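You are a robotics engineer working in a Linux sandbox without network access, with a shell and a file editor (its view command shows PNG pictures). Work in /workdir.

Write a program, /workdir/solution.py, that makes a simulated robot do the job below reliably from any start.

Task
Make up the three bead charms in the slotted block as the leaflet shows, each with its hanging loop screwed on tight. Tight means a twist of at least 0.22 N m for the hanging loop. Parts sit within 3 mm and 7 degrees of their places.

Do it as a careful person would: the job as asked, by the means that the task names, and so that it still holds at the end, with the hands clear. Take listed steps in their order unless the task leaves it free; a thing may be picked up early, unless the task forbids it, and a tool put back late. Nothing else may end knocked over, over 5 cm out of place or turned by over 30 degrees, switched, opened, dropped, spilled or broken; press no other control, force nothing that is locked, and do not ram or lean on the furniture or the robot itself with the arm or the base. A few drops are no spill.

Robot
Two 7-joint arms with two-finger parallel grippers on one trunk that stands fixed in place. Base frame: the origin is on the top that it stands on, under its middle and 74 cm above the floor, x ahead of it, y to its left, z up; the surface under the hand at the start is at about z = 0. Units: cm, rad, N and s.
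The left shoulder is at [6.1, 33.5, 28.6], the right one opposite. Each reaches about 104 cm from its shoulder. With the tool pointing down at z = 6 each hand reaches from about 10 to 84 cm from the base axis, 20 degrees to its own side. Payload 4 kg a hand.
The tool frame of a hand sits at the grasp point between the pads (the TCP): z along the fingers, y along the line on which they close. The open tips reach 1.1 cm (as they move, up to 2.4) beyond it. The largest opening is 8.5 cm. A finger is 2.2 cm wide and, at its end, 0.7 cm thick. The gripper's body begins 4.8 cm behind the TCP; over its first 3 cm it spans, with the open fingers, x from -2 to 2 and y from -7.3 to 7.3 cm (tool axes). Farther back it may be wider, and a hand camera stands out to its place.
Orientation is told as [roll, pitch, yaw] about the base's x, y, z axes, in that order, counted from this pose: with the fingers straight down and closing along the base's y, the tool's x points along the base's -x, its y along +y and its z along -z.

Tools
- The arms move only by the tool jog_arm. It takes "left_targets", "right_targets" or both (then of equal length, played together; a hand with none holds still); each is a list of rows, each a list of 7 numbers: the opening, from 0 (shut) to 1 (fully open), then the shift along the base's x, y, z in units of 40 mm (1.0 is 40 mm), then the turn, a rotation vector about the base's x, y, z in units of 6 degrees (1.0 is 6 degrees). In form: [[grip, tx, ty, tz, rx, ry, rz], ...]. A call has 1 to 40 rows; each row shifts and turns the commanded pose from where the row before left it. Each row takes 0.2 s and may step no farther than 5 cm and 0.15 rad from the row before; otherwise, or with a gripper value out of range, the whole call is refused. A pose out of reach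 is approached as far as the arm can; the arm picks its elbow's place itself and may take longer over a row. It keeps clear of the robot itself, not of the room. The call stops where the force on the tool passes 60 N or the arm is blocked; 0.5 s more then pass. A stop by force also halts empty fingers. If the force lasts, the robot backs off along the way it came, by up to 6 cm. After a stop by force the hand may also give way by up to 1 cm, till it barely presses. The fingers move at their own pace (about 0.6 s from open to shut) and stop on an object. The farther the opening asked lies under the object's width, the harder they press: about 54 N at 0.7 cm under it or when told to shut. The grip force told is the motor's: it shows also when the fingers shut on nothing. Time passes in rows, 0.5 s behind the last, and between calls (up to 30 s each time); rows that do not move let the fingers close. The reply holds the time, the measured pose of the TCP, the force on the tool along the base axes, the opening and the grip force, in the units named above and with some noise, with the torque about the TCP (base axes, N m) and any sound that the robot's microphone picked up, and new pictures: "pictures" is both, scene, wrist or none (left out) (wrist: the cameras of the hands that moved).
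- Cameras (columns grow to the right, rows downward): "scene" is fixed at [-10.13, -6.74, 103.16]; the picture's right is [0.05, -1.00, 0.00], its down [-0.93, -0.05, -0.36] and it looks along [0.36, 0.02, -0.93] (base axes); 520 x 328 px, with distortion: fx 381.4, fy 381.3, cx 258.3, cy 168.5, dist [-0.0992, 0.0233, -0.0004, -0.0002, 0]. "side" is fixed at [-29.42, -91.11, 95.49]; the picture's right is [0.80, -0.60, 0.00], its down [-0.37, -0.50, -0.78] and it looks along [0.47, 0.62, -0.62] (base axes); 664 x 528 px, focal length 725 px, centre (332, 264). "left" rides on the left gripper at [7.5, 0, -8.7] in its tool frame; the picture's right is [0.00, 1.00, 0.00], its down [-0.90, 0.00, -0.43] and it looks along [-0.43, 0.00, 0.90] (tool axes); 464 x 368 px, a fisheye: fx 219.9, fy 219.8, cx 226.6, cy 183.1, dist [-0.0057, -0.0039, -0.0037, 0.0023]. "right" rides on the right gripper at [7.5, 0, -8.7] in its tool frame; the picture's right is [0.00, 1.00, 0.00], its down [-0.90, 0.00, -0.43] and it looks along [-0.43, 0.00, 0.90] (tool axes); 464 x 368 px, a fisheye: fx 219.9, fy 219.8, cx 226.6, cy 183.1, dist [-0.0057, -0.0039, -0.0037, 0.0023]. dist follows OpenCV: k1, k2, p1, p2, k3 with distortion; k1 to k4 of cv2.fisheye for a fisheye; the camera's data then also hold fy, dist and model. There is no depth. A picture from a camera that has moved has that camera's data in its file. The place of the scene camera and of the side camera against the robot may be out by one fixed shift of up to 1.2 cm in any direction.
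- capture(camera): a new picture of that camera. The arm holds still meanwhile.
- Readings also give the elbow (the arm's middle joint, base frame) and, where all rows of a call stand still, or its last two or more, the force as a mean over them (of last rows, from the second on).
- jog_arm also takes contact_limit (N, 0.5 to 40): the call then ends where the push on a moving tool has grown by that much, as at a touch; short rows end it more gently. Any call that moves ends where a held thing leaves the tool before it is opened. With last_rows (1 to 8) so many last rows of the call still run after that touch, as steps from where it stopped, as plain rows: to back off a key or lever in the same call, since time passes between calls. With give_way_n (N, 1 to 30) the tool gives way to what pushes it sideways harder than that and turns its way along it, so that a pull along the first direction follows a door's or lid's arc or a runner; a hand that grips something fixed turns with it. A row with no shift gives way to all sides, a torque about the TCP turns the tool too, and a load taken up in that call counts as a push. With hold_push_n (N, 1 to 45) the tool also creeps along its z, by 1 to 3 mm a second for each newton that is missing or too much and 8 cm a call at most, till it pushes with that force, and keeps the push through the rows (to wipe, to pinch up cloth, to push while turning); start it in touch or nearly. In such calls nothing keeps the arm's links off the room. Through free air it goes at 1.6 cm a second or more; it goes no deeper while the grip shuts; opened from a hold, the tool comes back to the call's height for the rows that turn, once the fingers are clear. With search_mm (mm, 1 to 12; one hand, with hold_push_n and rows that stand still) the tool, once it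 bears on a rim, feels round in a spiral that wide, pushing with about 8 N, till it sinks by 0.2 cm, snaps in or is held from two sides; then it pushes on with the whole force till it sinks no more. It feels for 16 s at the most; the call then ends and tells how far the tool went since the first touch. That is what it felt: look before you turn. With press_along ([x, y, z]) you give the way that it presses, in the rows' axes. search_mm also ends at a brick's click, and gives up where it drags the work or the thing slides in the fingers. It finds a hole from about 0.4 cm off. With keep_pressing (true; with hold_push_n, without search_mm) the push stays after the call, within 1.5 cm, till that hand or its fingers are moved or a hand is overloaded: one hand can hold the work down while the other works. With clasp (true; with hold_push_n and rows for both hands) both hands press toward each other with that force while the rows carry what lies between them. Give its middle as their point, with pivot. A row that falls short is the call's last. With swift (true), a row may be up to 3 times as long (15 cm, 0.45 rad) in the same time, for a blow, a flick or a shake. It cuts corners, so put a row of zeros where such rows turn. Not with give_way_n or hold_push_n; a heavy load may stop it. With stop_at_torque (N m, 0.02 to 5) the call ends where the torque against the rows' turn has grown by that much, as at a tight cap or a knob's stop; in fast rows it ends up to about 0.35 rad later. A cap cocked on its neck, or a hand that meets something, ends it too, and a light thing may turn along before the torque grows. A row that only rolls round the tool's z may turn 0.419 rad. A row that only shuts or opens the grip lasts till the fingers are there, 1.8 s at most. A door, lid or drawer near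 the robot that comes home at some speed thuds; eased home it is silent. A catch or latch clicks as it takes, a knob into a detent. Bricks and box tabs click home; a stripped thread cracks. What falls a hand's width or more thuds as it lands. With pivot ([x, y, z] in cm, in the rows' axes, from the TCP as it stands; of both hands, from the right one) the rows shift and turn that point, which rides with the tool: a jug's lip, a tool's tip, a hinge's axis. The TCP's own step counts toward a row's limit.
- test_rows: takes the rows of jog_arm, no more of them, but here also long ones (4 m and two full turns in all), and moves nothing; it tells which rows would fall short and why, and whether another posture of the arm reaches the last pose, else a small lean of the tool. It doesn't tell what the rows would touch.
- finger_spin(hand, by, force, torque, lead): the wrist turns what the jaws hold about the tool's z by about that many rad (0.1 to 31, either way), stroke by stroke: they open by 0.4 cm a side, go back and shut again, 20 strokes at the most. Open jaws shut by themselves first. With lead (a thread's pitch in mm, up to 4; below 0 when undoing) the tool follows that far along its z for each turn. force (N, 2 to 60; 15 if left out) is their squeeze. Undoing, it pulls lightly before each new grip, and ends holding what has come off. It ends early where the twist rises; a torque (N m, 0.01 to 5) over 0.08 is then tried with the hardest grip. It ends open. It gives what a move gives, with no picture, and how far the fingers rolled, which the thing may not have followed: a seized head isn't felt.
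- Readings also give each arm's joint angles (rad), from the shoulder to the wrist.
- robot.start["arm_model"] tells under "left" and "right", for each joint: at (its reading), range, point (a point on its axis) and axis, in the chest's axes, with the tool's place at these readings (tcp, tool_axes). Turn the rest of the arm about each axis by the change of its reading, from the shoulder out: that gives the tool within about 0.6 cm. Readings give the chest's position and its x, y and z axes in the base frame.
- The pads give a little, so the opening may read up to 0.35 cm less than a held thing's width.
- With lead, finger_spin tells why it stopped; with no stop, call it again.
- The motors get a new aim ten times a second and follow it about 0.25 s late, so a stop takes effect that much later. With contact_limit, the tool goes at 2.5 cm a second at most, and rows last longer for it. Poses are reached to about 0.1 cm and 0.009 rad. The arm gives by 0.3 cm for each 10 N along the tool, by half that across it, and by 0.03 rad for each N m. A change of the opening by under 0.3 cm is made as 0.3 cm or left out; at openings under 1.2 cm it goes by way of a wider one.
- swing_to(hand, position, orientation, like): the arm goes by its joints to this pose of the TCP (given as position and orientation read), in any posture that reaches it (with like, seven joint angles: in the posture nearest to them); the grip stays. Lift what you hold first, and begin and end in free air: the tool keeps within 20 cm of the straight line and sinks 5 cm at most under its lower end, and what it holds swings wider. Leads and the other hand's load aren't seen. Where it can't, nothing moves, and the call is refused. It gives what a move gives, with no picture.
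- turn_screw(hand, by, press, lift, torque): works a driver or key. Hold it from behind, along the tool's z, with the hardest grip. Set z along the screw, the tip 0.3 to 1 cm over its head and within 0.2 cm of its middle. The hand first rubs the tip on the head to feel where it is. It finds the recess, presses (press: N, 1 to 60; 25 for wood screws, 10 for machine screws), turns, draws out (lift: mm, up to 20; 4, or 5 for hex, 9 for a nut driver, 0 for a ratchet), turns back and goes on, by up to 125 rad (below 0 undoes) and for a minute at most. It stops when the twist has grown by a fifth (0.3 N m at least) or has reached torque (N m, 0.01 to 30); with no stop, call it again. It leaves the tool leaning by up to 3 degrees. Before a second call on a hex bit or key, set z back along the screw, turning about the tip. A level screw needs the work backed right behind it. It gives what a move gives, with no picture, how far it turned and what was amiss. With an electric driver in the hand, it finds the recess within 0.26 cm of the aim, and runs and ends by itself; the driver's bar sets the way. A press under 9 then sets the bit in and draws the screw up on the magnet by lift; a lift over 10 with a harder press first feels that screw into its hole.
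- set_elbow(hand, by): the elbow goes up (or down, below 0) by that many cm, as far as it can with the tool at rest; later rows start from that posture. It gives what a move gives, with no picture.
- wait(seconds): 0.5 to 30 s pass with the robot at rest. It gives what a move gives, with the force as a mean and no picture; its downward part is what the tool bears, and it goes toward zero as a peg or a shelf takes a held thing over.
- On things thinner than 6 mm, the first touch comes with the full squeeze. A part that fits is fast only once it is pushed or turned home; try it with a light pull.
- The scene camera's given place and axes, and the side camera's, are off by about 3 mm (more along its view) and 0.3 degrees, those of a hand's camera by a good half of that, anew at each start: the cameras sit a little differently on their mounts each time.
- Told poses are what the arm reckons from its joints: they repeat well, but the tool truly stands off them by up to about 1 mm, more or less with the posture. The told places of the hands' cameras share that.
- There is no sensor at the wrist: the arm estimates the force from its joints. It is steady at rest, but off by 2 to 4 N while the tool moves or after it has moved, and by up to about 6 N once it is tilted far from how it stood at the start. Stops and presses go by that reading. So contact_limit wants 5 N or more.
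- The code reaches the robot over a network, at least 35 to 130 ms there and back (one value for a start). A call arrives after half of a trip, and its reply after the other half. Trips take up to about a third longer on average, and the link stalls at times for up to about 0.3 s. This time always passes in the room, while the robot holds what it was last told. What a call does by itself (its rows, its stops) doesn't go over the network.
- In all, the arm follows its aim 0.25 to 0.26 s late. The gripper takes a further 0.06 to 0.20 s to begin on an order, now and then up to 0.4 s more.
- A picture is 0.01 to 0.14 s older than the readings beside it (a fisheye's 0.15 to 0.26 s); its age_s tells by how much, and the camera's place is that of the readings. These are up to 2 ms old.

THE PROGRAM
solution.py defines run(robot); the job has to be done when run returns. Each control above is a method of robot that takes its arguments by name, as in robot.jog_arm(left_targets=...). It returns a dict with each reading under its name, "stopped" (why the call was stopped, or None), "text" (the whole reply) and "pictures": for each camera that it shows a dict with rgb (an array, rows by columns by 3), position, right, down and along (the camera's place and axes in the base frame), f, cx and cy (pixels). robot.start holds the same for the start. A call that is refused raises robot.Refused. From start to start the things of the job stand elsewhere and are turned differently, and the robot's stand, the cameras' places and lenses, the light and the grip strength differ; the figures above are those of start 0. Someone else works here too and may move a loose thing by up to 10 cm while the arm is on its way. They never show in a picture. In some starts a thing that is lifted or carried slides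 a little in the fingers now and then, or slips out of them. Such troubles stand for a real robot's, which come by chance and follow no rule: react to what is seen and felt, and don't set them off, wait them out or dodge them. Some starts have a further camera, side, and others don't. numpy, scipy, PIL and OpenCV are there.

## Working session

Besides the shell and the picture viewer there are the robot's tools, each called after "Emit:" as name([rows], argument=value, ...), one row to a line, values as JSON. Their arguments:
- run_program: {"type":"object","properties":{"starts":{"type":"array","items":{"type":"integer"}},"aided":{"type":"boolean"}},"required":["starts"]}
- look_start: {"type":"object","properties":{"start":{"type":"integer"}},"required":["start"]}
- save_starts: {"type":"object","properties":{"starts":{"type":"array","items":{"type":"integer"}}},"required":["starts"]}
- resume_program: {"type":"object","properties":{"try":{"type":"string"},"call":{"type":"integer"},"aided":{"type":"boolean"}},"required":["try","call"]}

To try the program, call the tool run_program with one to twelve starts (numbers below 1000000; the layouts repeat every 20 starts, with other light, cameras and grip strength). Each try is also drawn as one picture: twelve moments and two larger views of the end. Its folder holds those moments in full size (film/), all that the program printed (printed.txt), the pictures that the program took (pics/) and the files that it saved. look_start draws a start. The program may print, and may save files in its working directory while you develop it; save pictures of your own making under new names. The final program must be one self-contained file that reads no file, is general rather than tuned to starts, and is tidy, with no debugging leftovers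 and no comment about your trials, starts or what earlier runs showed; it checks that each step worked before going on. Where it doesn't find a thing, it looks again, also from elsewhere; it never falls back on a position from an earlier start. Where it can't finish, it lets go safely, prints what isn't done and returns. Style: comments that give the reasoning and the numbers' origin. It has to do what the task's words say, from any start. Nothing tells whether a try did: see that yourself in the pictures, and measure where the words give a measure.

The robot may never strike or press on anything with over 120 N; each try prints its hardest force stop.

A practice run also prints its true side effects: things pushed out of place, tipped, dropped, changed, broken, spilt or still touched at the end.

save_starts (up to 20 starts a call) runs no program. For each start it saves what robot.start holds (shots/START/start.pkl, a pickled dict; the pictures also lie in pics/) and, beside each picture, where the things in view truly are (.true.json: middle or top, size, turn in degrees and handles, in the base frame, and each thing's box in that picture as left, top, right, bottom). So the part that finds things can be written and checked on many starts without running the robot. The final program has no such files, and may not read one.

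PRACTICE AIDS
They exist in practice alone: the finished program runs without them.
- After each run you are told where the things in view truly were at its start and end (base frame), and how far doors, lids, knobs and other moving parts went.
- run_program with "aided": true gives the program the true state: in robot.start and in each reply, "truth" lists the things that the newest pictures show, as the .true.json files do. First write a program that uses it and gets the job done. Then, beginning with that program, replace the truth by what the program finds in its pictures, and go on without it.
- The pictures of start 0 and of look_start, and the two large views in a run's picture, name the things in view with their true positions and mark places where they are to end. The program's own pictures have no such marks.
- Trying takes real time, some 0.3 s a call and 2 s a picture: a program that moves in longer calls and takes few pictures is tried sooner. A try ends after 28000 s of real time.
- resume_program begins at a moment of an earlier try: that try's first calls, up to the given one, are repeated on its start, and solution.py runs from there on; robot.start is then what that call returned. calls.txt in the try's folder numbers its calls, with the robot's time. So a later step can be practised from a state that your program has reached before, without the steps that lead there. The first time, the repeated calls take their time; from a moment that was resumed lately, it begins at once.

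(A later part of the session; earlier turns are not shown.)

```bash
cd /workdir && cat src/65_fetch.py src/70_job.py src/90_dev.py
```

```text
# ---------------------------------------------------------------- finding and fetching loose parts

Found = namedtuple('Found', 'arm view pose')


def pinch(point, drop, yaw, pitch, width, to_turn=False):
    """The hand's pose that has a point between its pads, and no finger corner more than `drop` under
    it. A hand that is tilted, or is to be, holds it near the pads' lower corner."""
    axes, sine = tool_axes(yaw, pitch), abs(np.sin(np.radians(pitch)))
    aside = 0.5 if pitch < 0 else -0.5 if pitch > 0 or to_turn else 0.0
    depth = min(0.8, (drop - (1.1 - abs(aside)) * sine) / np.sqrt(1 - sine ** 2))
    return Pose(point - axes @ (aside, 0, finger_reach(width) - depth), axes)


def tilt_of(name, axes):
    """How far a part is from standing upright. A bead may stand on either end."""
    tilt = angle_between(axes[:, 2], Z)
    return tilt if name == 'loop' else min(tilt, 180 - tilt)


class Fetcher(Bench):
    """Finds loose parts wherever they lie, and gets them into the hand the right way up."""
    PITCHES = sorted(range(-33, 34, 3), key=abs)    # for picking up; the camera allows no more
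    RESTS = range(-33, 61, 3)                       # for putting down on bare table

    def __init__(self, robot):
        super().__init__(robot)
        self.rails = None       # the pose that the last bar was taken from
        self.hint = None        # where the wanted part was last put down or lost
        self.failed = []        # the hand's poses at grips that missed the wanted part

    def own_arm(self, name):
        return self.left if name in ('bar', 'loop') else self.right

    def arm_for(self, name, place):
        """The part's own arm, unless that would have to reach over to the other arm's base."""
        own = self.own_arm(name)
        return own if name == 'bar' or own.sign * place[1] > -12 else self.other(own)

    # ---- finding

    def is_loose_place(self, at):
        """Whether a part can lie at a place: not under the robot, on the leaflet or on a white label."""
        x, y, _ = at - self.block.at
        return (at[0] > 8 and not (x > 10.5 and -46 < y < 6) and x < 36
                and all(apart(at, points_of(self.block, place)) > 1.2 for place, _, _ in MARKS[:3]))

    def stations(self, name):
        """Places to look down at: where the part was last, its tray, and then the whole table."""
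        tray = self.block.at + {'bar': (1, 26, 0), 'loop': (-5, 26, 0)}.get(name, (-1, -25, 0))
        first = [tray] if self.hint is None else [self.hint, tray]
        table = [self.block.at + (x, y, 0) for x in (-11, 2, 20) for y in range(-56, 57, 16)]
        return first + sorted(filter(self.is_loose_place, table), key=lambda place: apart(place, first[0]))

    def misses_at(self, place):
        return [pose for pose in self.failed if apart(points_of(pose, (0, 0, 1.8)), place) < 2.0]

    def find(self, name):
        for height in (24, 18):
            for station in self.stations(name):
                wide = self.view_down(self.arm_for(name, station), station, height)
                if wide is None:
                    continue
                if name in ('bar', 'loop'):
                    guesses = spot_brass(wide, station, 14)[name == 'loop']
                else:
                    guesses = [level(*seen.at) for seen in spot_beads(wide, station, 14) if seen.name == name]
                examine = {'bar': self.examine_bar, 'loop': self.examine_loop}.get(name, partial(self.examine_bead, name))
                for guess in sorted(guesses, key=lambda guess: apart(guess.at, station)):
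                    if self.is_loose_place(guess.at) and len(self.misses_at(guess.at)) < 3:
                        found = examine(self.arm_for(name, guess.at), wide, guess)
                        if found:
                            return found
        raise Trouble('it was not found')

    def examine_bar(self, arm, wide, guess):
        view = self.view_aslant(arm, points_of(guess, (0, 0, 3)), wide.camera.at)
        if view is None:
            return None
        bar, quality = fit_bar([wide, view], guess)
        # A stray bar has to wait till there is room for it on the rails.
        return Found(arm, view, bar) if quality > 0.7 and (self.rails or is_on_rails(bar)) else None

    def examine_loop(self, arm, wide, guess):
        above = self.view_down(arm, guess.at, 15)
        aslant = above and self.view_aslant(arm, guess.at, above.camera.at)
        if aslant is None:
            return None
        loop, quality = fit_loop([above, aslant], on_sight_line(wide, guess, 1.0))
        return Found(arm, above, loop) if quality > 0.75 and -0.2 < loop.at[2] < 4 else None

    def examine_bead(self, name, arm, wide, guess):
        bead, view = PARTS[name], self.view_down(arm, guess.at, 15)
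        seen = [seen for seen in spot_beads(view, guess.at, 2.5) if seen.name == name] if view else []
        # From this near a dark bead has a strength of 1.7 or more; a shadow on other things gets to 1.3.
        if not seen or not self.is_loose_place(seen[0].at) or (name == 'dark' and seen[0].strength < 1.35):
            return None
        # From straight above it does not matter whether the bead is on the table or in its tray.
        middle, roundness = find_outline(view, level(*seen[0].at[:2], 0.3 + bead.height / 2), bead)
        if roundness < 0.1:     # beads give 0.14 or more; corners, strips and shadows have gaps in their outline
            return None
        hole, contrast = find_hole(view, level(*middle[:2], 0.3 + bead.height), bead, 0.5)
        # A bead that is tilted by less than 20 degrees falls back on its flat end.
        if contrast > 0.3 and apart(hole, middle) < 0.13 + 0.06 * bead.height:
            return Found(arm, view, level(*(hole + middle) / 2))
        return Found(arm, view, pointing(middle, self.hole_axis(arm, view, middle, bead)))

    def hole_axis(self, arm, above, middle, bead):
        """Looks at a toppled bead from one side after another for its hole. If none shows it,
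        any turn of the bead is as good as another."""
        views = (self.view_from(arm, middle, turn(Z, arm.easy_yaw(middle) + bearing) @ (13, 0, 11))
                 for bearing in (180, 90, 270, 135, 225, 45, 315, 0))
        axis, best = turn(Z, arm.easy_yaw(middle) + 180) @ X, 0.25
        for view in filter(None, itertools.chain([above], views)):
            direction, contrast = find_axis(view, middle, bead)
            if contrast > best:
                axis, best = direction, contrast
            if best > 0.4:
                break
        return axis

    def free_spot(self, arm):
        """A bare place in front of the block, where both arms can work."""
        front = np.array([max(15.0, self.block.at[0] - 13), np.clip(self.block.at[1], -3, 3), 0])
        view = self.view_down(arm, front, 19)
        if view is None:
            raise Trouble('there is no room to put it down')
        return min((front + (0, y, 0) for y in range(-6, 7, 2)),
                   key=lambda spot: unevenness(view, sheet(level(*spot), 3.5, 3.5, 6)) + 0.003 * abs(spot[1] - front[1]))

    # ---- gripping

    def grip_effort(self, found, hand, opening):
        """The effort of a grip, which grows with what lies where the open fingers come down, and
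        with grips like it that have missed."""
        effort = self.effort(found.arm, hand, opening)
        if effort < np.inf:
            (yaw, pitch, _), place = tool_angles(hand.axes), points_of(hand, (0, 0, 1.8))
            cells = np.vstack([sheet(chain(level(*place[:2], 1.5, yaw), level(0, side * (opening / 2 + 0.6), 0)), 1.4, 0.7, 8)
                               for side in (-1, 1)])
            effort += abs(pitch) + min(60, 300 * max(0.0, unevenness(found.view, cells) - 0.15))
            effort += sum(60 for miss in self.misses_at(place) if abs(wrap(tool_angles(miss.axes)[0] - yaw, 180)) < 25)
        return effort

    def grips(self, found, point, drop, width, opening, yaws, to_turn=False):
        """For each yaw the least tilted grip that will do, with its effort. A tilt takes the wrist
        away from the shoulder, or the hand away from a charm."""
        for yaw in yaws:
            for pitch in self.PITCHES:
                hand = pinch(point, drop, yaw, pitch, width, to_turn)
                effort = self.grip_effort(found, hand, opening)
                if effort < np.inf:
                    yield effort, hand
                    break

    def hover(self, arm, hand, opening):
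        """Opens the jaws, and brings them over a grip."""
        arm.jaws(opening)
        over = shifted(hand, Z * max(1.5, LOOSE_TOP - tip_height(hand, opening)))
        self.travel(arm, over)
        arm.settle(over)

    def lift(self, arm, hand, part, narrowest, widest):
        """Shuts the jaws at a grip and lifts the part, if it is as wide as it should be."""
        opening = arm.asked
        arm.settle(hand)
        if not narrowest < arm.jaws(0) < widest:
            self.failed.append(hand)
            arm.jaws(opening)
            raise Setback('the jaws did not get it')
        held = chain(inverse(arm.pose), part)
        arm.held = Pose(held.at - Y * held.at[1] * (np.linalg.norm(held.at) < 4), held.axes)     # the jaws centre it
        arm.rise(4)

    def fetch(self, name):
        """Gets a bead or loop into its own arm's hand, upright. One that lies on its side or
        awkwardly is put down in front of the block first."""
        found, part = self.find(name), PARTS[name]
        arm, upright = found.arm, tilt_of(name, found.pose.axes) < 1
        middle = np.r_[found.pose.at[:2], (part.height if upright else part.width) / 2]
        point = np.r_[middle[:2], max(middle[2], 0.7)]
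        opening, ready = max(part.width + 0.9, 0 if upright else 3.2), upright and arm is self.own_arm(name)
        hand, axes, widths = None, found.pose.axes, (part.width - 0.3, part.width + 0.3)
        if ready and name == 'loop':
            # A loop is held by the faces of its ring, which the jaws turn square to them.
            ring = heading(axes[:, 0])
            yaws = [ring + half + off for half in (0, 180) for off in range(-30, 31, 10)]
            hand = easiest((effort + 0.7 * abs(wrap(tool_angles(hand.axes)[0] - ring, 180)), hand) for effort, hand in
                           self.grips(found, middle + RING_MIDDLE * Z, 0.5, RING_THICKNESS, opening, yaws))
            ready = hand is not None
            if ready:
                axes, widths = turn(Z, tool_angles(hand.axes)[0]), (0.25, 0.6)
        if hand is None:
            hand = easiest((effort + min(tilt_of(name, tool_axes(0, pitch) @ hand.axes.T @ axes) for pitch in self.RESTS), hand)
                           for effort, hand in self.grips(found, point, point[2] - 0.15, part.width, opening,
                                                          range(0, 360, 10), not upright))
            widths = widths if upright else (part.height - 0.35, part.width + 0.3)
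        if hand is None:
            self.failed += [pinch(point, 0.5, 0, 0, 0)] * 3
            raise Setback('it lies out of reach')
        self.hover(arm, hand, opening)
        # The finger tips feel for the floor beside the part.
        arm.feel(shifted(hand, -(tip_height(hand, opening) + 0.3) * Z), step=0.3)
        floor = tip_height(arm.pose, opening) * Z
        self.lift(arm, shifted(hand, floor), Pose(middle + floor, axes), *widths)
        if not ready:
            raise Setback('it has to be put down upright and within reach')

    def put_down(self, arm, name):
        """Puts the held bead or loop on bare table, as near to upright as the hand can turn it."""
        spot, held = self.free_spot(arm), arm.held
        opening, options = arm.opening + 1.0, []
        for pitch in self.RESTS:
            tilt = tilt_of(name, tool_axes(0, pitch) @ held.axes)
            for yaw in range(0, 360, 15):
                hand = Pose(spot + 0.7 * Z - tool_axes(yaw, pitch) @ held.at, tool_axes(yaw, pitch))
                options.append((3 * tilt + self.effort(arm, hand, opening), hand))
        hand = easiest(options)
        if hand is None:
            raise Trouble('there is no room to put it down')
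        self.travel(arm, shifted(hand, 4 * Z))
        self.let_go(arm, shifted(hand, -0.6 * Z), opening)
        self.hint = spot

    def let_go(self, arm, lowest, opening):
        """Lowers what is held till it rests, and leaves it there."""
        arm.feel(lowest, limit=6, step=0.2)
        arm.jaws(opening)
        arm.rise(4)

    # ---- bars

    def fetch_bar(self, grasp):
        """Takes a bar off the rails, with the hand at `grasp` in the bar's frame. A stray bar leaves
        no room for a slanting hand, so it is laid on the rails first."""
        found = self.find('bar')
        arm, bar = found.arm, pointing(np.r_[found.pose.at[:2], RAIL_Z], found.pose.axes[:, 2] * (1, 1, 0))
        hand = chain(bar, grasp)
        if not (is_on_rails(found.pose) and arm.reaches(hand) and self.clearance(arm, hand, 1.6) > 0
                and len(self.misses_at(points_of(bar, (0, 0, 5)))) < 2):
            self.fetch_stray_bar(found)
            raise Setback('it has to be laid on the rails')
        arm.jaws(1.6)
        self.travel(arm, shifted(hand, 4 * Z))
        bar, quality = fit_shape([arm.look()], BAR_SHAPE, bar, (0, 0, 4), (0, 0.5, 0.5, 5, 0, 0))
        if quality < 0.7:
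            raise Setback('it is no longer there')
        hand = chain(bar, grasp)
        arm.settle(shifted(hand, 1.8 * Z))
        if not arm.feel(hand):
            self.failed.append(hand)
            raise Setback('something is in the way of the fingers')
        self.rails = bar
        self.lift(arm, hand, bar, 0.22, 0.55)

    def fetch_stray_bar(self, found):
        """Takes a bar by the edges of its paddle, in a way that also lets the hand get to the rails."""
        arm, bar = found.arm, found.pose
        paddle, hands = points_of(bar, (0, 0, 1.2)), []
        if self.rails:
            hands = [pinch(paddle, 0.55, heading(bar.axes[:, 2]) + half, pitch, 2.2)
                     for half in (0, 180) for pitch in self.PITCHES]
        hand = easiest((self.grip_effort(found, hand, 3.2) + self.effort(arm, chain(self.rails, chain(inverse(bar), hand)), 3.2), hand)
                       for hand in hands)
        if hand is None:
            self.failed += [pinch(bar.at, 0.5, 0, 0, 0)] * 3
            raise Setback('it lies out of reach')
        self.hover(arm, hand, 3.2)
        if not arm.feel(hand, step=0.2):
            hand = shifted(hand, (arm.pose.at[2] - hand.at[2] + 0.08) * Z)
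        self.lift(arm, hand, bar, 1.7, 2.5)

    def lay_bar(self, arm):
        hand = chain(self.rails, inverse(arm.held))
        self.travel(arm, shifted(hand, 5 * Z))
        self.let_go(arm, hand, arm.opening + 1.0)
        self.hint = points_of(self.rails, (0, 0, 3))


def is_on_rails(bar):
    return all(abs(z - RAIL_Z) < 0.45 for z in points_of(bar, [(0, 0, 1), (0, 0, 8)])[:, 2])
< truncated lines 282-340 >
...rm.pose, arm.held)
        if name == 'bar':
            fitted, quality = fit_shape([view], BAR_SHAPE, pose, (0, 0, 5), (0.2, 0.2, 0.5, 0, 4, 0))
            seen, expected, good = fitted.at, pose.at, quality > 0.6
        else:
            top = chain(pose, level(0, 0, PARTS[name].height / 2))
            seen, contrast = find_hole(view, top, PARTS[name], 0.7)
            expected, good = top.at, contrast > 0.25
        sight = expected - view.camera.at       # one view tells little along this line
        if not good or np.linalg.norm(np.cross(seen - expected, sight)) > 0.3 * np.linalg.norm(sight):
            raise Setback('it has slid in the fingers')
        return view

    # ---- beads and loops

    def over_rod(self, arm, slot, name, low, yaws):
        """The hand's pose that has the held part's underside at the rod's tip, turned so that the
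        hand can take it down to height `low` past the other charms."""
        seat, options = self.seat(arm, slot), []
        for yaw in yaws:
            hand = chain(level(*seat.at[:2], ROD_TIP + PARTS[name].height / 2, yaw), inverse(arm.held))
            options.append((max(self.effort(arm, shifted(hand, z * Z), arm.opening + 1, slot) for z in (low - ROD_TIP, 0, 2)), hand))
        hand = easiest(options)
        if hand is None:
            raise Setback('as it is held, the hand cannot get it to the rod')
        return hand

    def thread_bead(self, slot, name):
        arm, bead, seat = self.right, PARTS[name], self.seat(self.right, slot)
        self.fetch(name)
        over = self.over_rod(arm, slot, name, self.stack_top(slot), range(0, 360, 10))
        # The lowest beads slide the last bit by themselves: the gripper's body, 4.8 cm behind the TCP, is over the rod.
        down = at_height(shifted(over, (self.stack_top(slot) + 0.1 - ROD_TIP) * Z), ROD_TIP - 4.6)
        # From a little beyond the rod, the camera sees the bead's place past the hand.
        beyond = shifted(over, 2 * Z - 2.5 * over.axes[:, 0] * (1, 1, 0))
        self.travel(arm, beyond)
        before = self.check_hold(arm, name)
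        with self.falling_into(arm, seat):
            for offset in PATTERN:
                arm.settle(shifted(over, offset + Z * min(0.9, arm.pose.at[2] + 0.4 - over.at[2])))
                if arm.feel(shifted(over, offset - 1.2 * Z), limit=6, step=0.14):
                    break
            else:
                raise Setback('the rod did not go into its hole')
            arm.feel(down, step=0.4)
        arm.jaws(bead.width + 0.9)
        arm.go(shifted(over, 2 * Z), beyond)
        place = np.r_[seat.at[:2], self.stack_top(slot) + bead.height / 2]
        if change(before, arm.look(), place, 0.35 * bead.width) < 0.06:
            raise Setback('it is not on the rod')
        self.charms[slot].append(name)

    def add_loop(self, slot, name):
        arm, seat = self.left, self.seat(self.left, slot)
        self.fetch(name)
        ring = heading(seat.axes[:, 1])         # in the paddle's plane, as the leaflet shows; the thread has whole turns
        over = self.over_rod(arm, slot, name, ROD_TIP - 0.5, (ring, ring + 180))
        with self.falling_into(arm, seat):
            self.travel(arm, shifted(over, 1.5 * Z))
            for offset in PATTERN:
                arm.settle(shifted(over, offset + Z * min(0.9, arm.pose.at[2] - over.at[2])))
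                arm.feel(shifted(over, offset - 1.2 * Z), limit=6, step=0.1)
                # The loop has taken if a light pull brings the charm along; the slot is three times as deep.
                rest, before = arm.pose, arm.look()
                arm.rise(0.6)
                if has_risen(before, arm.look(), np.r_[seat.at[:2], self.stack_top(slot) - BIG.height / 2]):
                    break
            else:
                raise Setback('it did not take on the rod')
            arm.feel(Pose(np.r_[over.at[:2], rest.at[2]], rest.axes), limit=6, step=0.15)
        arm.jaws(2.6)
        self.screw_loop(slot, ring)
        self.charms[slot].append(name)

    def screw_loop(self, slot, ring):
        """Turns the loop home by its ring, half a turn to a grip. The hand only rolls: faster rolls,
        or shifts while it holds on, would swing the elbow and lean the bar."""
        arm = self.left
        place = np.r_[self.seat(arm, slot).at[:2], ROD_TIP + 3.6]       # the finger tips are 0.2 cm over the barrel
        easy = arm.easy_yaw(place)
        yaw, turned = easy + 10 + wrap(ring - easy - 10, 180), 0.0
        arm.rise(3)
        arm.go(Pose(place + 3 * Z, tool_axes(easy + wrap(tool_angles(arm.pose.axes)[0] - easy) / 2)),
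               Pose(place + 3 * Z, tool_axes(yaw)))
        arm.settle(Pose(place, tool_axes(yaw)))
        while turned < THREAD_TURN + 200:
            shut, slack = arm.jaws(0), arm.twist
            if shut < 0.25:
                raise Setback('it is not on the rod')
            if shut > 0.7:
                raise Trouble('its ring cannot be gripped')
            while yaw > easy - 77:
                # The last 30 degrees go in steps of 3, so that the twist stays far from stripping the thread.
                rolled = arm.roll(-max(3, min(yaw - easy + 80, THREAD_TURN - 30 - turned)), 10, stop_at_torque=0.6)
                yaw, turned = yaw + rolled, turned - rolled
                # The twist is good to 0.1 N m. At about 0.6 N m the ring begins to prise the jaws apart.
                twist, prised = arm.twist - slack, arm.opening > shut + 0.08
                if twist > TIGHT + (0.05 if prised else 0.3):
                    arm.jaws(2.6)
                    arm.rise(3)
                    return
                if prised:
                    raise Trouble('its ring slips in the jaws')
            arm.jaws(2.6)
            yaw += arm.roll(180, 12, sink=THREAD_LEAD / 2)
        raise Trouble('it does not come tight')

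    # ---- the whole

    def add_part(self, slot, name):
        """Does one step of one charm, beginning again after each setback."""
        step = {'bar': self.stand_bar, 'loop': self.add_loop}.get(name, self.thread_bead)
        self.hint, self.failed = None, []
        for tries_left in reversed(range(self.TRIES)):
            try:
                return step(slot, name)
            except (Setback, self.robot.Refused) as setback:
                if not tries_left:
                    raise Trouble(setback) from setback
            finally:
                self.clear_hands(name)

    def clear_hands(self, name):
        """Leaves both hands empty, open and over the loose parts, whatever they were in the middle of."""
        for arm in (self.left, self.right):
            for _ in range(3):
                try:
                    if arm.held:
                        self.lay_bar(arm) if name == 'bar' else self.put_down(arm, name)
                    if arm.asked == 0:
                        self.hint = points_of(arm.pose, (0, 0, 1.8))
                        arm.jaws(arm.opening + 2)
                    if tip_height(arm.pose, arm.opening) < LOOSE_TOP:
                        arm.rise(LOOSE_TOP)
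                    break
                except (Setback, self.robot.Refused):
                    continue

    def run(self):
        """Returns what has been left undone."""
        undone = {}
        try:
            self.make_ready()
            self.find_block()
        except (Setback, Trouble, self.robot.Refused) as trouble:
            return [f'all three charms, as {trouble}']
        for done, step in enumerate(STEPS):
            for slot, name in enumerate(step):
                if len(self.charms[slot]) == done:
                    try:
                        self.add_part(slot, name)
                    except Trouble as trouble:
                        undone[slot] = f'charm {slot + 1} from its part {done + 1} ({name}) on, as {trouble}'
        for arm in (self.left, self.right):
            with contextlib.suppress(Setback, self.robot.Refused):
                self.park(arm)
        return list(undone.values())


def run(robot):
    for what in Job(robot).run():
        print('Not done:', what)


import pickle, sys, time, traceback
np.set_printoptions(suppress=True, precision=2, linewidth=200)
LOG=open('log.txt','w'); NV=[0]; T0=time.time(); NOW=[0]; TRUTH=[None]; EVENTS=[]; LIMIT=[3600]
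def _f(a):
    if isinstance(a,Pose): return f'<{a.at.round(2)} z{a.axes[:,2].round(2).tolist()} h{heading(a.axes[:,1])-90:.0f}>'
    if isinstance(a,(float,np.floating)): return f'{a:.2f}'
    return str(a)
def note(*a): print(f'[{NOW[0]:.0f}s v{NV[0]-1}]',*map(_f,a),file=LOG,flush=True)
def where(n=3): return '/'.join([f.name for f in traceback.extract_stack()[:-2] if f.name not in('run','<module>','_run_code','_run_module_as_main','add_part','<genexpr>','wrapped','take','_run')][-n:])
def state(arm): return f'{arm.side[0]} {arm.pose.at.round(2)} {tool_angles(arm.pose.axes).round()} q{arm.joints.round().astype(int)} F{arm.force} o{arm.opening}'
_take=Arm.take
def take(self,reply):
    NOW[0]=reply.get('time_s',0); TRUTH[0]=reply.get('truth') or TRUTH[0]
    if NOW[0]>LIMIT[0]: LIMIT[0]=1e9; raise RuntimeError('dev time cap')
    self.joints=np.degrees(reply[self.side+'_joint angles']); self.force=np.array(reply[self.side+'_ft_force'])
    try: return _take(self,reply)
    finally:
        extra=[l for l in reply.get('text','').split('\n') if l and not l.startswith(('time_s','left_','right_','chest','truth','left joints','right joints','stops so far'))]
        if extra and reply is not self.robot.start:
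            text=' | '.join(extra).replace("the force on the tool changed by as much as was asked; the commanded pose now lies on the row's line, as far along as the tool got",'CONTACT')
            note('   !',where(3),state(self),text[:260])
            if 'CONTACT' not in text and 'torque' not in text: EVENTS.append(f'{NOW[0]:.0f}s {text[:70]}')
        track(self,reply)
def track(arm,reply):
    t=reply.get('truth')
    if not arm.held or not t: arm.tracked=None; return
    def local(x): return points_of(inverse(arm.pose),np.array(x['centre'],float))
    old=getattr(arm,'tracked',None)
    c=[x for x in t if not old or x['name']==old[0]]
    if old and 'loop' in old[0]: c=[x for x in c if np.linalg.norm(local(x))<5]
    if not c: return
    x=min(c,key=lambda x:np.linalg.norm(local(x)-(old[1] if old else (0,0,1.8))))
    d=local(x)
    if not old:
        if np.linalg.norm(d-(0,0,1.8))<4.5: arm.tracked=(x['name'],d)
    elif np.linalg.norm(d-old[1])>0.25:
        note('   SLID',x['name'],d-old[1],'tilt',x['tilt'],'yaw',x['yaw'],'at',x['centre'],state(arm)); arm.tracked=(x['name'],d) if np.linalg.norm(d)<6 else None
Arm.take=take
class Spy:
    def __init__(self,robot): self._r=robot
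    def __getattr__(self,k): return getattr(self._r,k)
    def capture(self,**k):
        r=self._r.capture(**k); self.last=r; TRUTH[0]=r.get('truth'); return r
    def swing_to(self,**k):
        try: return self._r.swing_to(**k)
        except self._r.Refused as e: note('   SWING REFUSED',np.round(k['position'],1),np.degrees(k['orientation']).round(),str(e)[:200]); EVENTS.append('swing refused'); raise
    def jog_arm(self,**k):
        try: return self._r.jog_arm(**k)
        except self._r.Refused as e: note('   JOG REFUSED',where(),str(e)[:200]); EVENTS.append('jog refused'); raise
_look=Arm.look
def look(self):
    v=_look(self); p=self.robot.last['pictures'][self.side]; v.truth=TRUTH[0]; v.n=NV[0]; NV[0]+=1
    who=where(4).split('/')
    pickle.dump(dict(pic={k:p[k] for k in('rgb','f','fy','cx','cy','dist')},hand=tuple(v.hand),open=self.opening,mount=tuple(self.mount),white=self.white,truth=v.truth,side=self.side,who=who,block=self.block and tuple(self.block),extra=dict(held=self.held and tuple(self.held))),open(f'v{v.n:03d}.pkl','wb'))
    note('look','/'.join(who),state(self))
    return v
Arm.look=look
def _init(self,*a):
    Exception.__init__(self,*a); note('!!!',type(self).__name__,where(3),*a); EVENTS.append(f'{NOW[0]:.0f}s {type(self).__name__} {STEP[0]}: {a[0]}')
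Setback.__init__=Trouble.__init__=_init; STEP=['']
KIND={'bar':'bar','dark':'dark','spacer':'spacer','loop':'loop'}
def nearest(name,at):
    t=[x for x in TRUTH[0] or [] if KIND.get(name,'confetti') in x['name']]
    return min(t,key=lambda x:np.linalg.norm(np.array(x['centre'])-at)) if t else None
def versus(name,pose):
    c=points_of(pose,(0,0,{'bar':5.5,'loop':0.7}.get(name,0))); t=nearest(name,c)
    return f"true-est {np.array(t['centre'])-c} tilt {t['tilt']} yaw {t['yaw']}" if t else ''
def spy(owner,name,after=None,before=None):
    f=owner[name] if isinstance(owner,dict) else getattr(owner,name)
    def wrapped(*a,**k):
        if before: before(*a,**k)
        r=f(*a,**k)
        if after: after(r,*a,**k)
        return r
    owner.__setitem__(name,wrapped) if isinstance(owner,dict) else setattr(owner,name,wrapped)
G=globals()
def _step(job,slot,name): STEP[0]=f'{name}{slot+1}'; note('=====',STEP[0],f'{time.time()-T0:.0f}r')
spy(Job,'add_part',before=_step)
spy(Job,'find',lambda r,job,name: note('found',name,r.pose,versus(name,r.pose)))
spy(Job,'calibrate',lambda r,job,arm,b: note('calibrate',arm.side,r,arm.block))
spy(Job,'lift',lambda r,job,arm,*a: note('lifted',state(arm),'held',arm.held,versus(STEP[0][:-1],chain(arm.pose,arm.held))))
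spy(Job,'check_hold',before=lambda job,arm,name: note('hold',versus(name,chain(arm.pose,arm.held))))
spy(Job,'let_go',lambda r,job,arm,*a: note('let go',state(arm)))
spy(Job,'free_spot',lambda r,*a: note('free spot',r))
spy(Arm,'jaws',lambda r,arm,o: o==0 and note('   shut',where(2),r))
spy(Arm,'swing',lambda r,arm,p: (abs(arm.joints[2])>8) and note('   swung',state(arm)))
spy(G,'fit_bar',lambda r,*a: note('   fit_bar',*r))
spy(G,'fit_loop',lambda r,*a: note('   fit_loop',*r))
spy(G,'fit_shape',lambda r,v,s,p,*a: 'fit_loop' not in where(4) and 'fit_bar' not in where(4) and note('   fit',where(1),*r,'moved',r[0].at-p.at))
spy(G,'find_hole',lambda r,v,top,*a: note('   hole',where(1),r[0]-top.at,r[1]))
spy(G,'change',lambda r,*a: note('   change',where(1),f'{r:.3f}'))
spy(G,'find_outline',lambda r,*a: note('   round',r[1]))
spy(G,'spot_brass',lambda r,*a: note('   brass',[p.at[:2].round(1).tolist() for p in r[0]],[p.at[:2].round(1).tolist() for p in r[1]]))
spy(G,'spot_beads',lambda r,*a: note('   beads',[(s.name,*s.at[:2].round().astype(int).tolist(),round(s.strength,1)) for s in r]))
def _roll(r,arm,d,*a,**k):
    t=[(x['name'][:4],x['centre'],x['yaw'],x['tilt']) for x in TRUTH[0] or [] if apart(x['centre'],arm.pose.at)<2 and ('loop' in x['name'] or 'bar' in x['name'])]
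    note(f'   roll {d:.0f} {r:.1f} T{arm.twist}',state(arm),t)
spy(Arm,'roll',_roll)
_run=run
def run(robot):
    try: _run(Spy(robot))
    except Exception: traceback.print_exc(file=LOG); LOG.flush(); print(traceback.format_exc()[-300:])
    print('sim',NOW[0],'real',round(time.time()-T0),'views',NV[0],len(EVENTS),[e[:70] for e in EVENTS[:5]])
```

```bash
cd /workdir && sed -n 1,62p src/70_job.py && cat dev.py lib.py ed.py mk.sh ex/noscrew.py && cat t32.py t33.py && ls
```

```text
# ---------------------------------------------------------------- the job

# Where to try for a hole that the rod's tip has missed: two rings round the first aim.
PATTERN = [np.zeros(3)] + [turn(Z, bearing + 90 * ring) @ X * 0.22 * ring for ring in (1, 2) for bearing in range(0, 360, 60)]


class Job(Fetcher):
    TRIES = 12      # for one part; setting a toppled one upright takes up to three

    # ---- bars

    def bar_grasp(self, slot):
        """The hand's pose in a bar's frame. The hand is 45 degrees off the rod, so that it leans as
        much one way over the lying bar as the other way over the standing one. For a slot near the
        shoulder it is also swung round the rod, which takes the wrist away from the shoulder."""
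        for swing in range(0, 41, 2):
            # The lower finger must clear the tray's floor, so a swung hand holds the rod nearer its tips.
            room = RAIL_Z - TRAY_FLOOR - 0.3 - 1.5 * np.sin(np.radians(swing))
            depth = finger_reach(0) + 1.1 - room / np.cos(np.radians(swing)) / np.sqrt(0.5)
            axes = tool_axes(swing, -45)
            grasp = Pose(5.0 * Z - depth * axes[:, 2], axes)
            if self.left.reaches(chain(self.seat(self.left, slot), grasp)):
                return grasp
        raise Trouble('its slot is out of reach')

    def stand_bar(self, slot, name):
        arm, seat, depth = self.left, self.seat(self.left, slot), BLOCK_TOP - SLOT_FLOOR
        self.fetch_bar(self.bar_grasp(slot))
        hand = chain(seat, inverse(arm.held))
        with self.falling_into(arm, seat):
            self.travel(arm, shifted(hand, (depth + 2) * Z))
            self.check_hold(arm, name)
            arm.settle(shifted(hand, (depth + 0.4) * Z))
            arm.feel(shifted(hand, 0.05 * Z), step=0.12)
            if arm.pose.at[2] > hand.at[2] + 0.6:
                arm.send([[0] * 6] * 5, hold_push_n=8, search_mm=3, press_along=[0, 0, -1])
            if arm.pose.at[2] > hand.at[2] + 0.6:
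                raise Setback('it did not go into the slot')
        arm.jaws(2.0)
        arm.go(shifted(arm.pose, -4 * arm.pose.axes[:, 2]))
        bar, quality = fit_shape([arm.look()], BAR_SHAPE[1:], seat, (0, 0, 0), (0, 0, 0, 3, 0, 0))
        if quality < 0.1 or angle_between(bar.axes[:, 2], Z) > 5:
            raise Setback('it does not stand in the slot')
        self.charms[slot].append(name)

    @contextlib.contextmanager
    def falling_into(self, arm, seat):
        """A part that slips out right over its place may well land in it: the step's own check will tell."""
        try:
            yield
        except Slipped:
            if apart(points_of(arm.pose, (0, 0, 1.8)), seat.at) > 2.5:
                raise

    def check_hold(self, arm, name):
        """Looks whether a bar or bead still sits in the fingers as it was taken. Returns the view."""
        view, pose = arm.look(), chain(arm.pose, arm.held)
        if name == 'bar':
            fitted, quality = fit_shape([view], BAR_SHAPE, pose, (0, 0, 5), (0.2, 0.2, 0.5, 0, 4, 0))
            seen, expected, good = fitted.at, pose.at, quality > 0.6
        else:
            top = chain(pose, level(0, 0, PARTS[name].height / 2))
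# offline access to the program's parts
import glob, pickle, sys, types, numpy as np, cv2
import lib
from lib import save, grid, gain, pk
S=types.ModuleType('S'); exec(compile(''.join(open(f).read() for f in sorted(glob.glob('/workdir/src/[0-8]*.py'))),'sol','exec'),S.__dict__)
globals().update({k:v for k,v in S.__dict__.items() if not k.startswith('__')})
NOM=Pose(np.array([7.5,0,-8.73]),np.array([[0,1,0],[-.9026,0,-.4305],[-.4305,0,.9026]]).T)
def old(p,mount=NOM,white=(1,1,1)):
    v=View(p,Pose(p['tcp'],p['R']),p.get('open',8.5),mount,white); v.truth=p.get('truth'); return v
def u8(a): return np.clip(a,0,255).astype(np.uint8)
def g3(a): return np.repeat(u8(a)[...,None],3,2)
def things(t,name): return [x for x in t or [] if name in x['name']]
def load(run,n):
    d=sorted(glob.glob(f'/workdir/runs/{run:03d}_*'))[0] if isinstance(run,int) else '/workdir/runs/'+run
    p=pickle.load(open(f'{d}/v{n:03d}.pkl','rb'))
    v=View(p['pic'],Pose(*p['hand']),p['open'],Pose(*p['mount']),p['white']); v.truth=p['truth']; v.who=p['who']; v.side=p['side']; v.block=p['block'] and Pose(*p['block']); v.extra=p.get('extra')
    return v
def crop(v,at,r=40,s=4,g=1.5):
    u=np.round(v.project(np.array(at,float))).astype(int); a=np.pad(u8(v.rgb),((r,r),(r,r),(0,0)))
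    u=np.clip(u,0,[463,367])
    return cv2.resize(gain(a[u[1]:u[1]+2*r,u[0]:u[0]+2*r],g),None,fx=s,fy=s,interpolation=cv2.INTER_CUBIC)
np.set_printoptions(suppress=True,precision=2,linewidth=200)
def views(run): return [load(run,int(f[-7:-4])) for f in sorted(glob.glob(f'/workdir/runs/{run}/v*.pkl'))]
def overlay(v,shape,pose,c=None,col=(0,255,0),r=40,s=4,mask=True,im=None):
    c=pose.at if c is None else c; u0=np.clip(np.round(v.project(c)).astype(int),0,[463,367])
    if im is None:
        im=crop(v,c,r,s)
        if mask:
            m=np.pad(v.clear,r)[u0[1]:u0[1]+2*r,u0[0]:u0[0]+2*r]; m=cv2.resize(m,None,fx=s,fy=s,interpolation=cv2.INTER_NEAREST)
            im[m<.5,2]=np.minimum(255,im[m<.5,2].astype(int)+50)
    for piece in shape:
        u=v.project(points_of(pose,piece))-(u0-r)
        cv2.polylines(im,[np.round((cv2.convexHull(u.astype(np.float32))+.5)*s-.5).astype(np.int32)],True,col,1)
    return im
def held(v): return chain(v.hand,Pose(*v.extra['held']))
import numpy as np, cv2, pickle, json
from PIL import Image
def axes(p):
    R=np.array([p['right'],p['down'],p['along']],float)
    u,_,vt=np.linalg.svd(R); return u@vt
def project(p,X):
    X=np.asarray(X,float); c=(X-np.asarray(p['position']))@axes(p).T
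    f=p['f']; fy=p.get('fy',f); m=p.get('model'); d=p.get('dist')
    if m=='fisheye':
        r=np.hypot(c[...,0],c[...,1]); th=np.arctan2(r,c[...,2]); t2=th*th
        td=th*(1+t2*(d[0]+t2*(d[1]+t2*(d[2]+t2*d[3])))); s=td/np.maximum(r,1e-9)
        x,y=c[...,0]*s,c[...,1]*s
    else:
        x,y=c[...,0]/c[...,2],c[...,1]/c[...,2]
        if d is not None:
            r2=x*x+y*y; k=1+r2*(d[0]+r2*(d[1]+r2*d[4]))
            x,y=x*k+2*d[2]*x*y+d[3]*(r2+2*x*x), y*k+d[2]*(r2+2*y*y)+2*d[3]*x*y
    return np.stack([x*f+p['cx'],y*fy+p['cy']],-1)
def ray(p,uv):
    uv=np.asarray(uv,float); f=p['f']; fy=p.get('fy',f); m=p.get('model'); d=p.get('dist')
    x=(uv[...,0]-p['cx'])/f; y=(uv[...,1]-p['cy'])/fy
    if m=='fisheye':
        td=np.hypot(x,y); th=td.copy()
        for _ in range(8):
            t2=th*th; th=td/(1+t2*(d[0]+t2*(d[1]+t2*(d[2]+t2*d[3]))))
        s=np.sin(th)/np.maximum(td,1e-9); v=np.stack([x*s,y*s,np.cos(th)],-1)
    else:
        x0,y0=x.copy(),y.copy()
        if d is not None:
            for _ in range(10):
                r2=x*x+y*y; k=1+r2*(d[0]+r2*(d[1]+r2*d[4]))
                x,y=(x0-2*d[2]*x*y-d[3]*(r2+2*x*x))/k,(y0-d[2]*(r2+2*y*y)-2*d[3]*x*y)/k
        v=np.stack([x,y,np.ones_like(x)],-1); v/=np.linalg.norm(v,axis=-1,keepdims=True)
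    return v@axes(p)
def on_plane(p,uv,z):
    v=ray(p,uv); o=np.asarray(p['position']); return o+v*((z-o[2])/v[...,2])[...,None]
def tri(obs):
    A=np.zeros((3,3)); b=np.zeros(3)
    for p,uv in obs:
        v=ray(p,uv); M=np.eye(3)-np.outer(v,v); A+=M; b+=M@np.asarray(p['position'])
    return np.linalg.solve(A,b)
def ortho(p,x0,x1,y0,y1,z,ppc=20):
    xs=np.arange(x1,x0,-1/ppc); ys=np.arange(y1,y0,-1/ppc)
    X=np.stack([*np.meshgrid(xs,ys,indexing='ij'),np.full((len(xs),len(ys)),z)],-1)
    uv=project(p,X).astype(np.float32)
    return cv2.remap(p['rgb'],uv[...,0],uv[...,1],cv2.INTER_CUBIC)
def start(s): return pickle.load(open(f'/workdir/shots/{s}/start.pkl','rb'))
def save(name,a,scale=1):
    im=Image.fromarray(np.clip(a,0,255).astype(np.uint8))
    if scale!=1: im=im.resize((int(im.width*scale),int(im.height*scale)),Image.BICUBIC)
    im.save(f'/workdir/v/{name}.png')
def loadpic(path):
    p=json.load(open(path.replace('.png','.json'))); p['rgb']=np.array(Image.open(path).convert('RGB')); return p
def gain(a,g=1.6): return np.clip(255*(a/255.)**(1/g),0,255).astype(np.uint8)
def pk(run,name):
    import glob
    d=sorted(glob.glob(f'/workdir/runs/{run:03d}_*'))[0] if isinstance(run,int) else run
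    return pickle.load(open(f'{d}/{name}.pkl','rb'))
def plane_view(p,o,u,v,w,h,ppc):
    o,u,v=map(np.array,(o,u,v))
    a=(np.arange(int(w*ppc))+.5)/ppc-w/2; b=(np.arange(int(h*ppc))+.5)/ppc-h/2
    X=o+a[None,:,None]*u+b[:,None,None]*v
    uv=project(p,X).astype(np.float32)
    return cv2.remap(p['rgb'],uv[...,0],uv[...,1],cv2.INTER_CUBIC)
def grid(ims,n):
    h=max(i.shape[0] for i in ims); w=max(i.shape[1] for i in ims)
    M=np.zeros((h*((len(ims)+n-1)//n),w*n,3),np.uint8)
    for k,i in enumerate(ims): M[k//n*h:k//n*h+i.shape[0],k%n*w:k%n*w+i.shape[1]]=i
    return M
def ticks(a,x1,y1,ppc):
    a=a.copy()
    for k in range(int(np.ceil(x1-a.shape[0]/ppc)),int(x1)+1):
        r=int(round((x1-k)*ppc)); cv2.line(a,(0,r),(8,r),(255,255,0),1); cv2.putText(a,str(k),(10,r+4),0,.35,(255,255,0),1)
    for k in range(int(np.ceil(y1-a.shape[1]/ppc)),int(y1)+1):
        c=int(round((y1-k)*ppc)); cv2.line(a,(c,0),(c,8),(255,255,0),1); cv2.putText(a,str(k),(c-6,20),0,.35,(255,255,0),1)
    return a
def sub(f,a,b,n=1):
    p='/workdir/src/'+f; s=open(p).read()
    assert s.count(a)>=1,('missing',f,a[:60]); assert n==0 or s.count(a)==n,('count',s.count(a),a[:60])
    open(p,'w').write(s.replace(a,b))
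def between(f,a,b,new):
    p='/workdir/src/'+f; s=open(p).read(); i=s.index(a); j=s.index(b,i) if b else len(s)
    open(p,'w').write(s[:i]+new+s[j:])
#!/bin/sh
# usage: mk.sh [final | extra files...]
cd /workdir
if [ "$1" = final ]; then cat src/[0-8]*.py > solution.py; else cat src/[0-9]*.py "$@" > solution.py; fi
python3 -m py_compile solution.py
def _noscrew(self,slot,ring): self.left.rise(3)
Job.screw_loop=_noscrew
LIMIT[0]=1700
from dev import *
import os
rows=[]
for d in sorted(glob.glob('runs/02[1-6]_*')):
    run=os.path.basename(d)
    for f in sorted(glob.glob(d+'/v*.pkl')):
        p=pickle.load(open(f,'rb')); cam=chain(Pose(*p['hand']),Pose(*p['mount'])).at
        if 'view_down' not in p['who'] or not p['block'] or p['open']<1.9 or 'free_spot' in p['who'] or cam[2]>21: continue
        v=load(run,int(f[-7:-4]))
        S_=[s for s in spot_beads(v,cam*(1,1,0),2.5) if s.name=='dark']
        T=[t for t in things(v.truth,'dark') if t['centre'][2]<3 and np.abs(t['centre']-cam)[:2].max()<2.3]
        if T and not S_: print('MISSED',run,f[-7:-4],T[0]['centre'])
        for s in S_[:1]:
            t=[t for t in T if apart(t['centre'],s.at)<.9]
            b=DARK; mid,r=find_outline(v,level(*s.at[:2],.3+b.height/2),b); h,c=find_hole(v,level(*mid[:2],.3+b.height),b,.5)
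            col=np.median(v.sample(v.rgb,sheet(level(*mid),.55,.55,20)).reshape(-1,3),axis=0); hue=wrap(cv2.cvtColor(np.float32(col)[None,None],cv2.COLOR_RGB2HSV)[0,0,0])
            rows.append((bool(t),run,f[-7:-4],np.array([s.strength,r,hue,c,apart(h,mid),apart(mid,t[0]['centre']) if t else 0,*mid[:2]]),t and t[0]['centre'][2]))
print('strength round hue hole holeoff err x y')
for r in rows:
    if (r[0] and r[4]<1) or (not r[0] and r[3][2]<29 and r[3][1]>.035): print(*r)
A=np.array([r[3] for r in rows if r[0] and r[4]>1]); print(len(A),A.min(0),A.max(0))
print('rod lean')
E=[]
for run in ('026_start1','026_start0','026_start3','026_start6','026_start10'):
    k=0
    for v in views(run):
        if v.who[-2:]==['thread_bead','check_hold']:
            t=min(things(v.truth,'bar'),key=lambda t:apart(t['centre'],v.hand.at+2.5*v.hand.axes[:,0])) ; slot=int(np.argmin([abs(v.block.at[1]+y-t['centre'][1]) for y in SLOT_Y]))
            top=max([3.8]+[x['centre'][2]+{'d':.7,'s':.45,'c':1.25}[x['name'][0]] for x in v.truth if apart(x['centre'],t['centre'])<.8 and 'bar' not in x['name'] and x['centre'][2]<12])
            seat=chain(v.block,level(0,SLOT_Y[slot],SLOT_FLOOR))
            fits=[fit_shape([v],rod_shape(top-SLOT_FLOOR+.3,BAR_LENGTH),nudged(seat,Z*.9,np.array([0,0,0,0,a,0])),(0,0,.9),(0,0,0,1.,3,0)) for a in (0,-3,3)]
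            p,q=max(fits,key=lambda f:f[1]); tip=points_of(p,(0,0,11))-points_of(seat,(0,0,11))
            E.append((*tip[:2],q,fits[0][1]))
            if t['tilt'] or np.abs(tip[:2]).max()>.15 or q<.6: print(run,k,top,t['tilt'],tip[:2],np.array([f[1] for f in fits]))
            k+=1
print(np.percentile(E,[0,10,50,90,100],axis=0))
from dev import *
ims=[[],[],[]]
cases=[('026_start8',88,(14.9,7)),('026_start8',94,(21.2,-26.7)),('026_start8',129,(21.2,-26.7)),('024_start5',38,(20.9,-43.9)),('026_start8',93,(21.2,-26.7)),('026_start8',87,(14.9,7)),('026_start8',93,(27.6,-12.5)),('026_start0',26,(26.7,-22.6))]
for v in views('026_start1')[31:]:
    u=v.project(np.array([44.1,-1.9,.8]))
    if 20<u[0]<440 and 20<u[1]<300 and v.clear[int(u[1]),int(u[0])] and v.camera.at[2]<27 and apart(v.camera.at,(44.1,-1.9))<13: best=v
cases[6]=(best,0,(44.1,-1.9))
for run,n,at in cases:
    v=load(run,n) if n else run; rgb=v.sample(v.rgb,sheet(level(*at,1.0),2.5,2.5,30)); b=cv2.GaussianBlur(rgb,(0,0),3)
    r,g,bl=cv2.split(np.log(b+4)); red=(r-g)-0.5*(r-bl)
    ims[0].append(gain(u8(rgb*150/np.percentile(rgb,90)),1.3)); ims[1].append(g3(128+900*red)); ims[2].append(g3(128+300*(r-bl-.3))); print(v.camera.at.round(),v.white)
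save('a',grid(sum(ims,[]),8))
__pycache__
base.py
c1.py
cal013.pkl
dev.py
e1.py
e2.py
e3.py
e4.py
e5.py
e6.py
e7.py
e8.py
ed.py
ex
kin.py
lib.py
mk.sh
mkres.py
pics
runs
shots
solution.py
src
src_old
start0
t1.py
t10.py
t11.py
t12.py
t13.py
t14.py
t15.py
t16.py
t17.py
t18.py
t19.py
t2.py
t20.py
t21.py
t22.py
t23.py
t24.py
t25.py
t26.py
t27.py
t28.py
t29.py
t3.py
t30.py
t31.py
t32.py
t33.py
t4.py
t5.py
t6.py
t7.py
t8.py
t9.py
v
x1.py
x2.py
x3.py
x4.py
```

```bash
cd /workdir && sed -i 's/; print(v.camera.at.round(),v.white)/; print(v.camera.at.round())/' t33.py && python3 t33.py
```

```text
[15.  7. 15.]
[ 22. -26.  20.]
[ 22. -26.  20.]
[ 21. -43.  16.]
[ 27. -14.  24.]
[15.  7. 24.]
[33.  3. 15.]
[ 27. -23.  15.]
```

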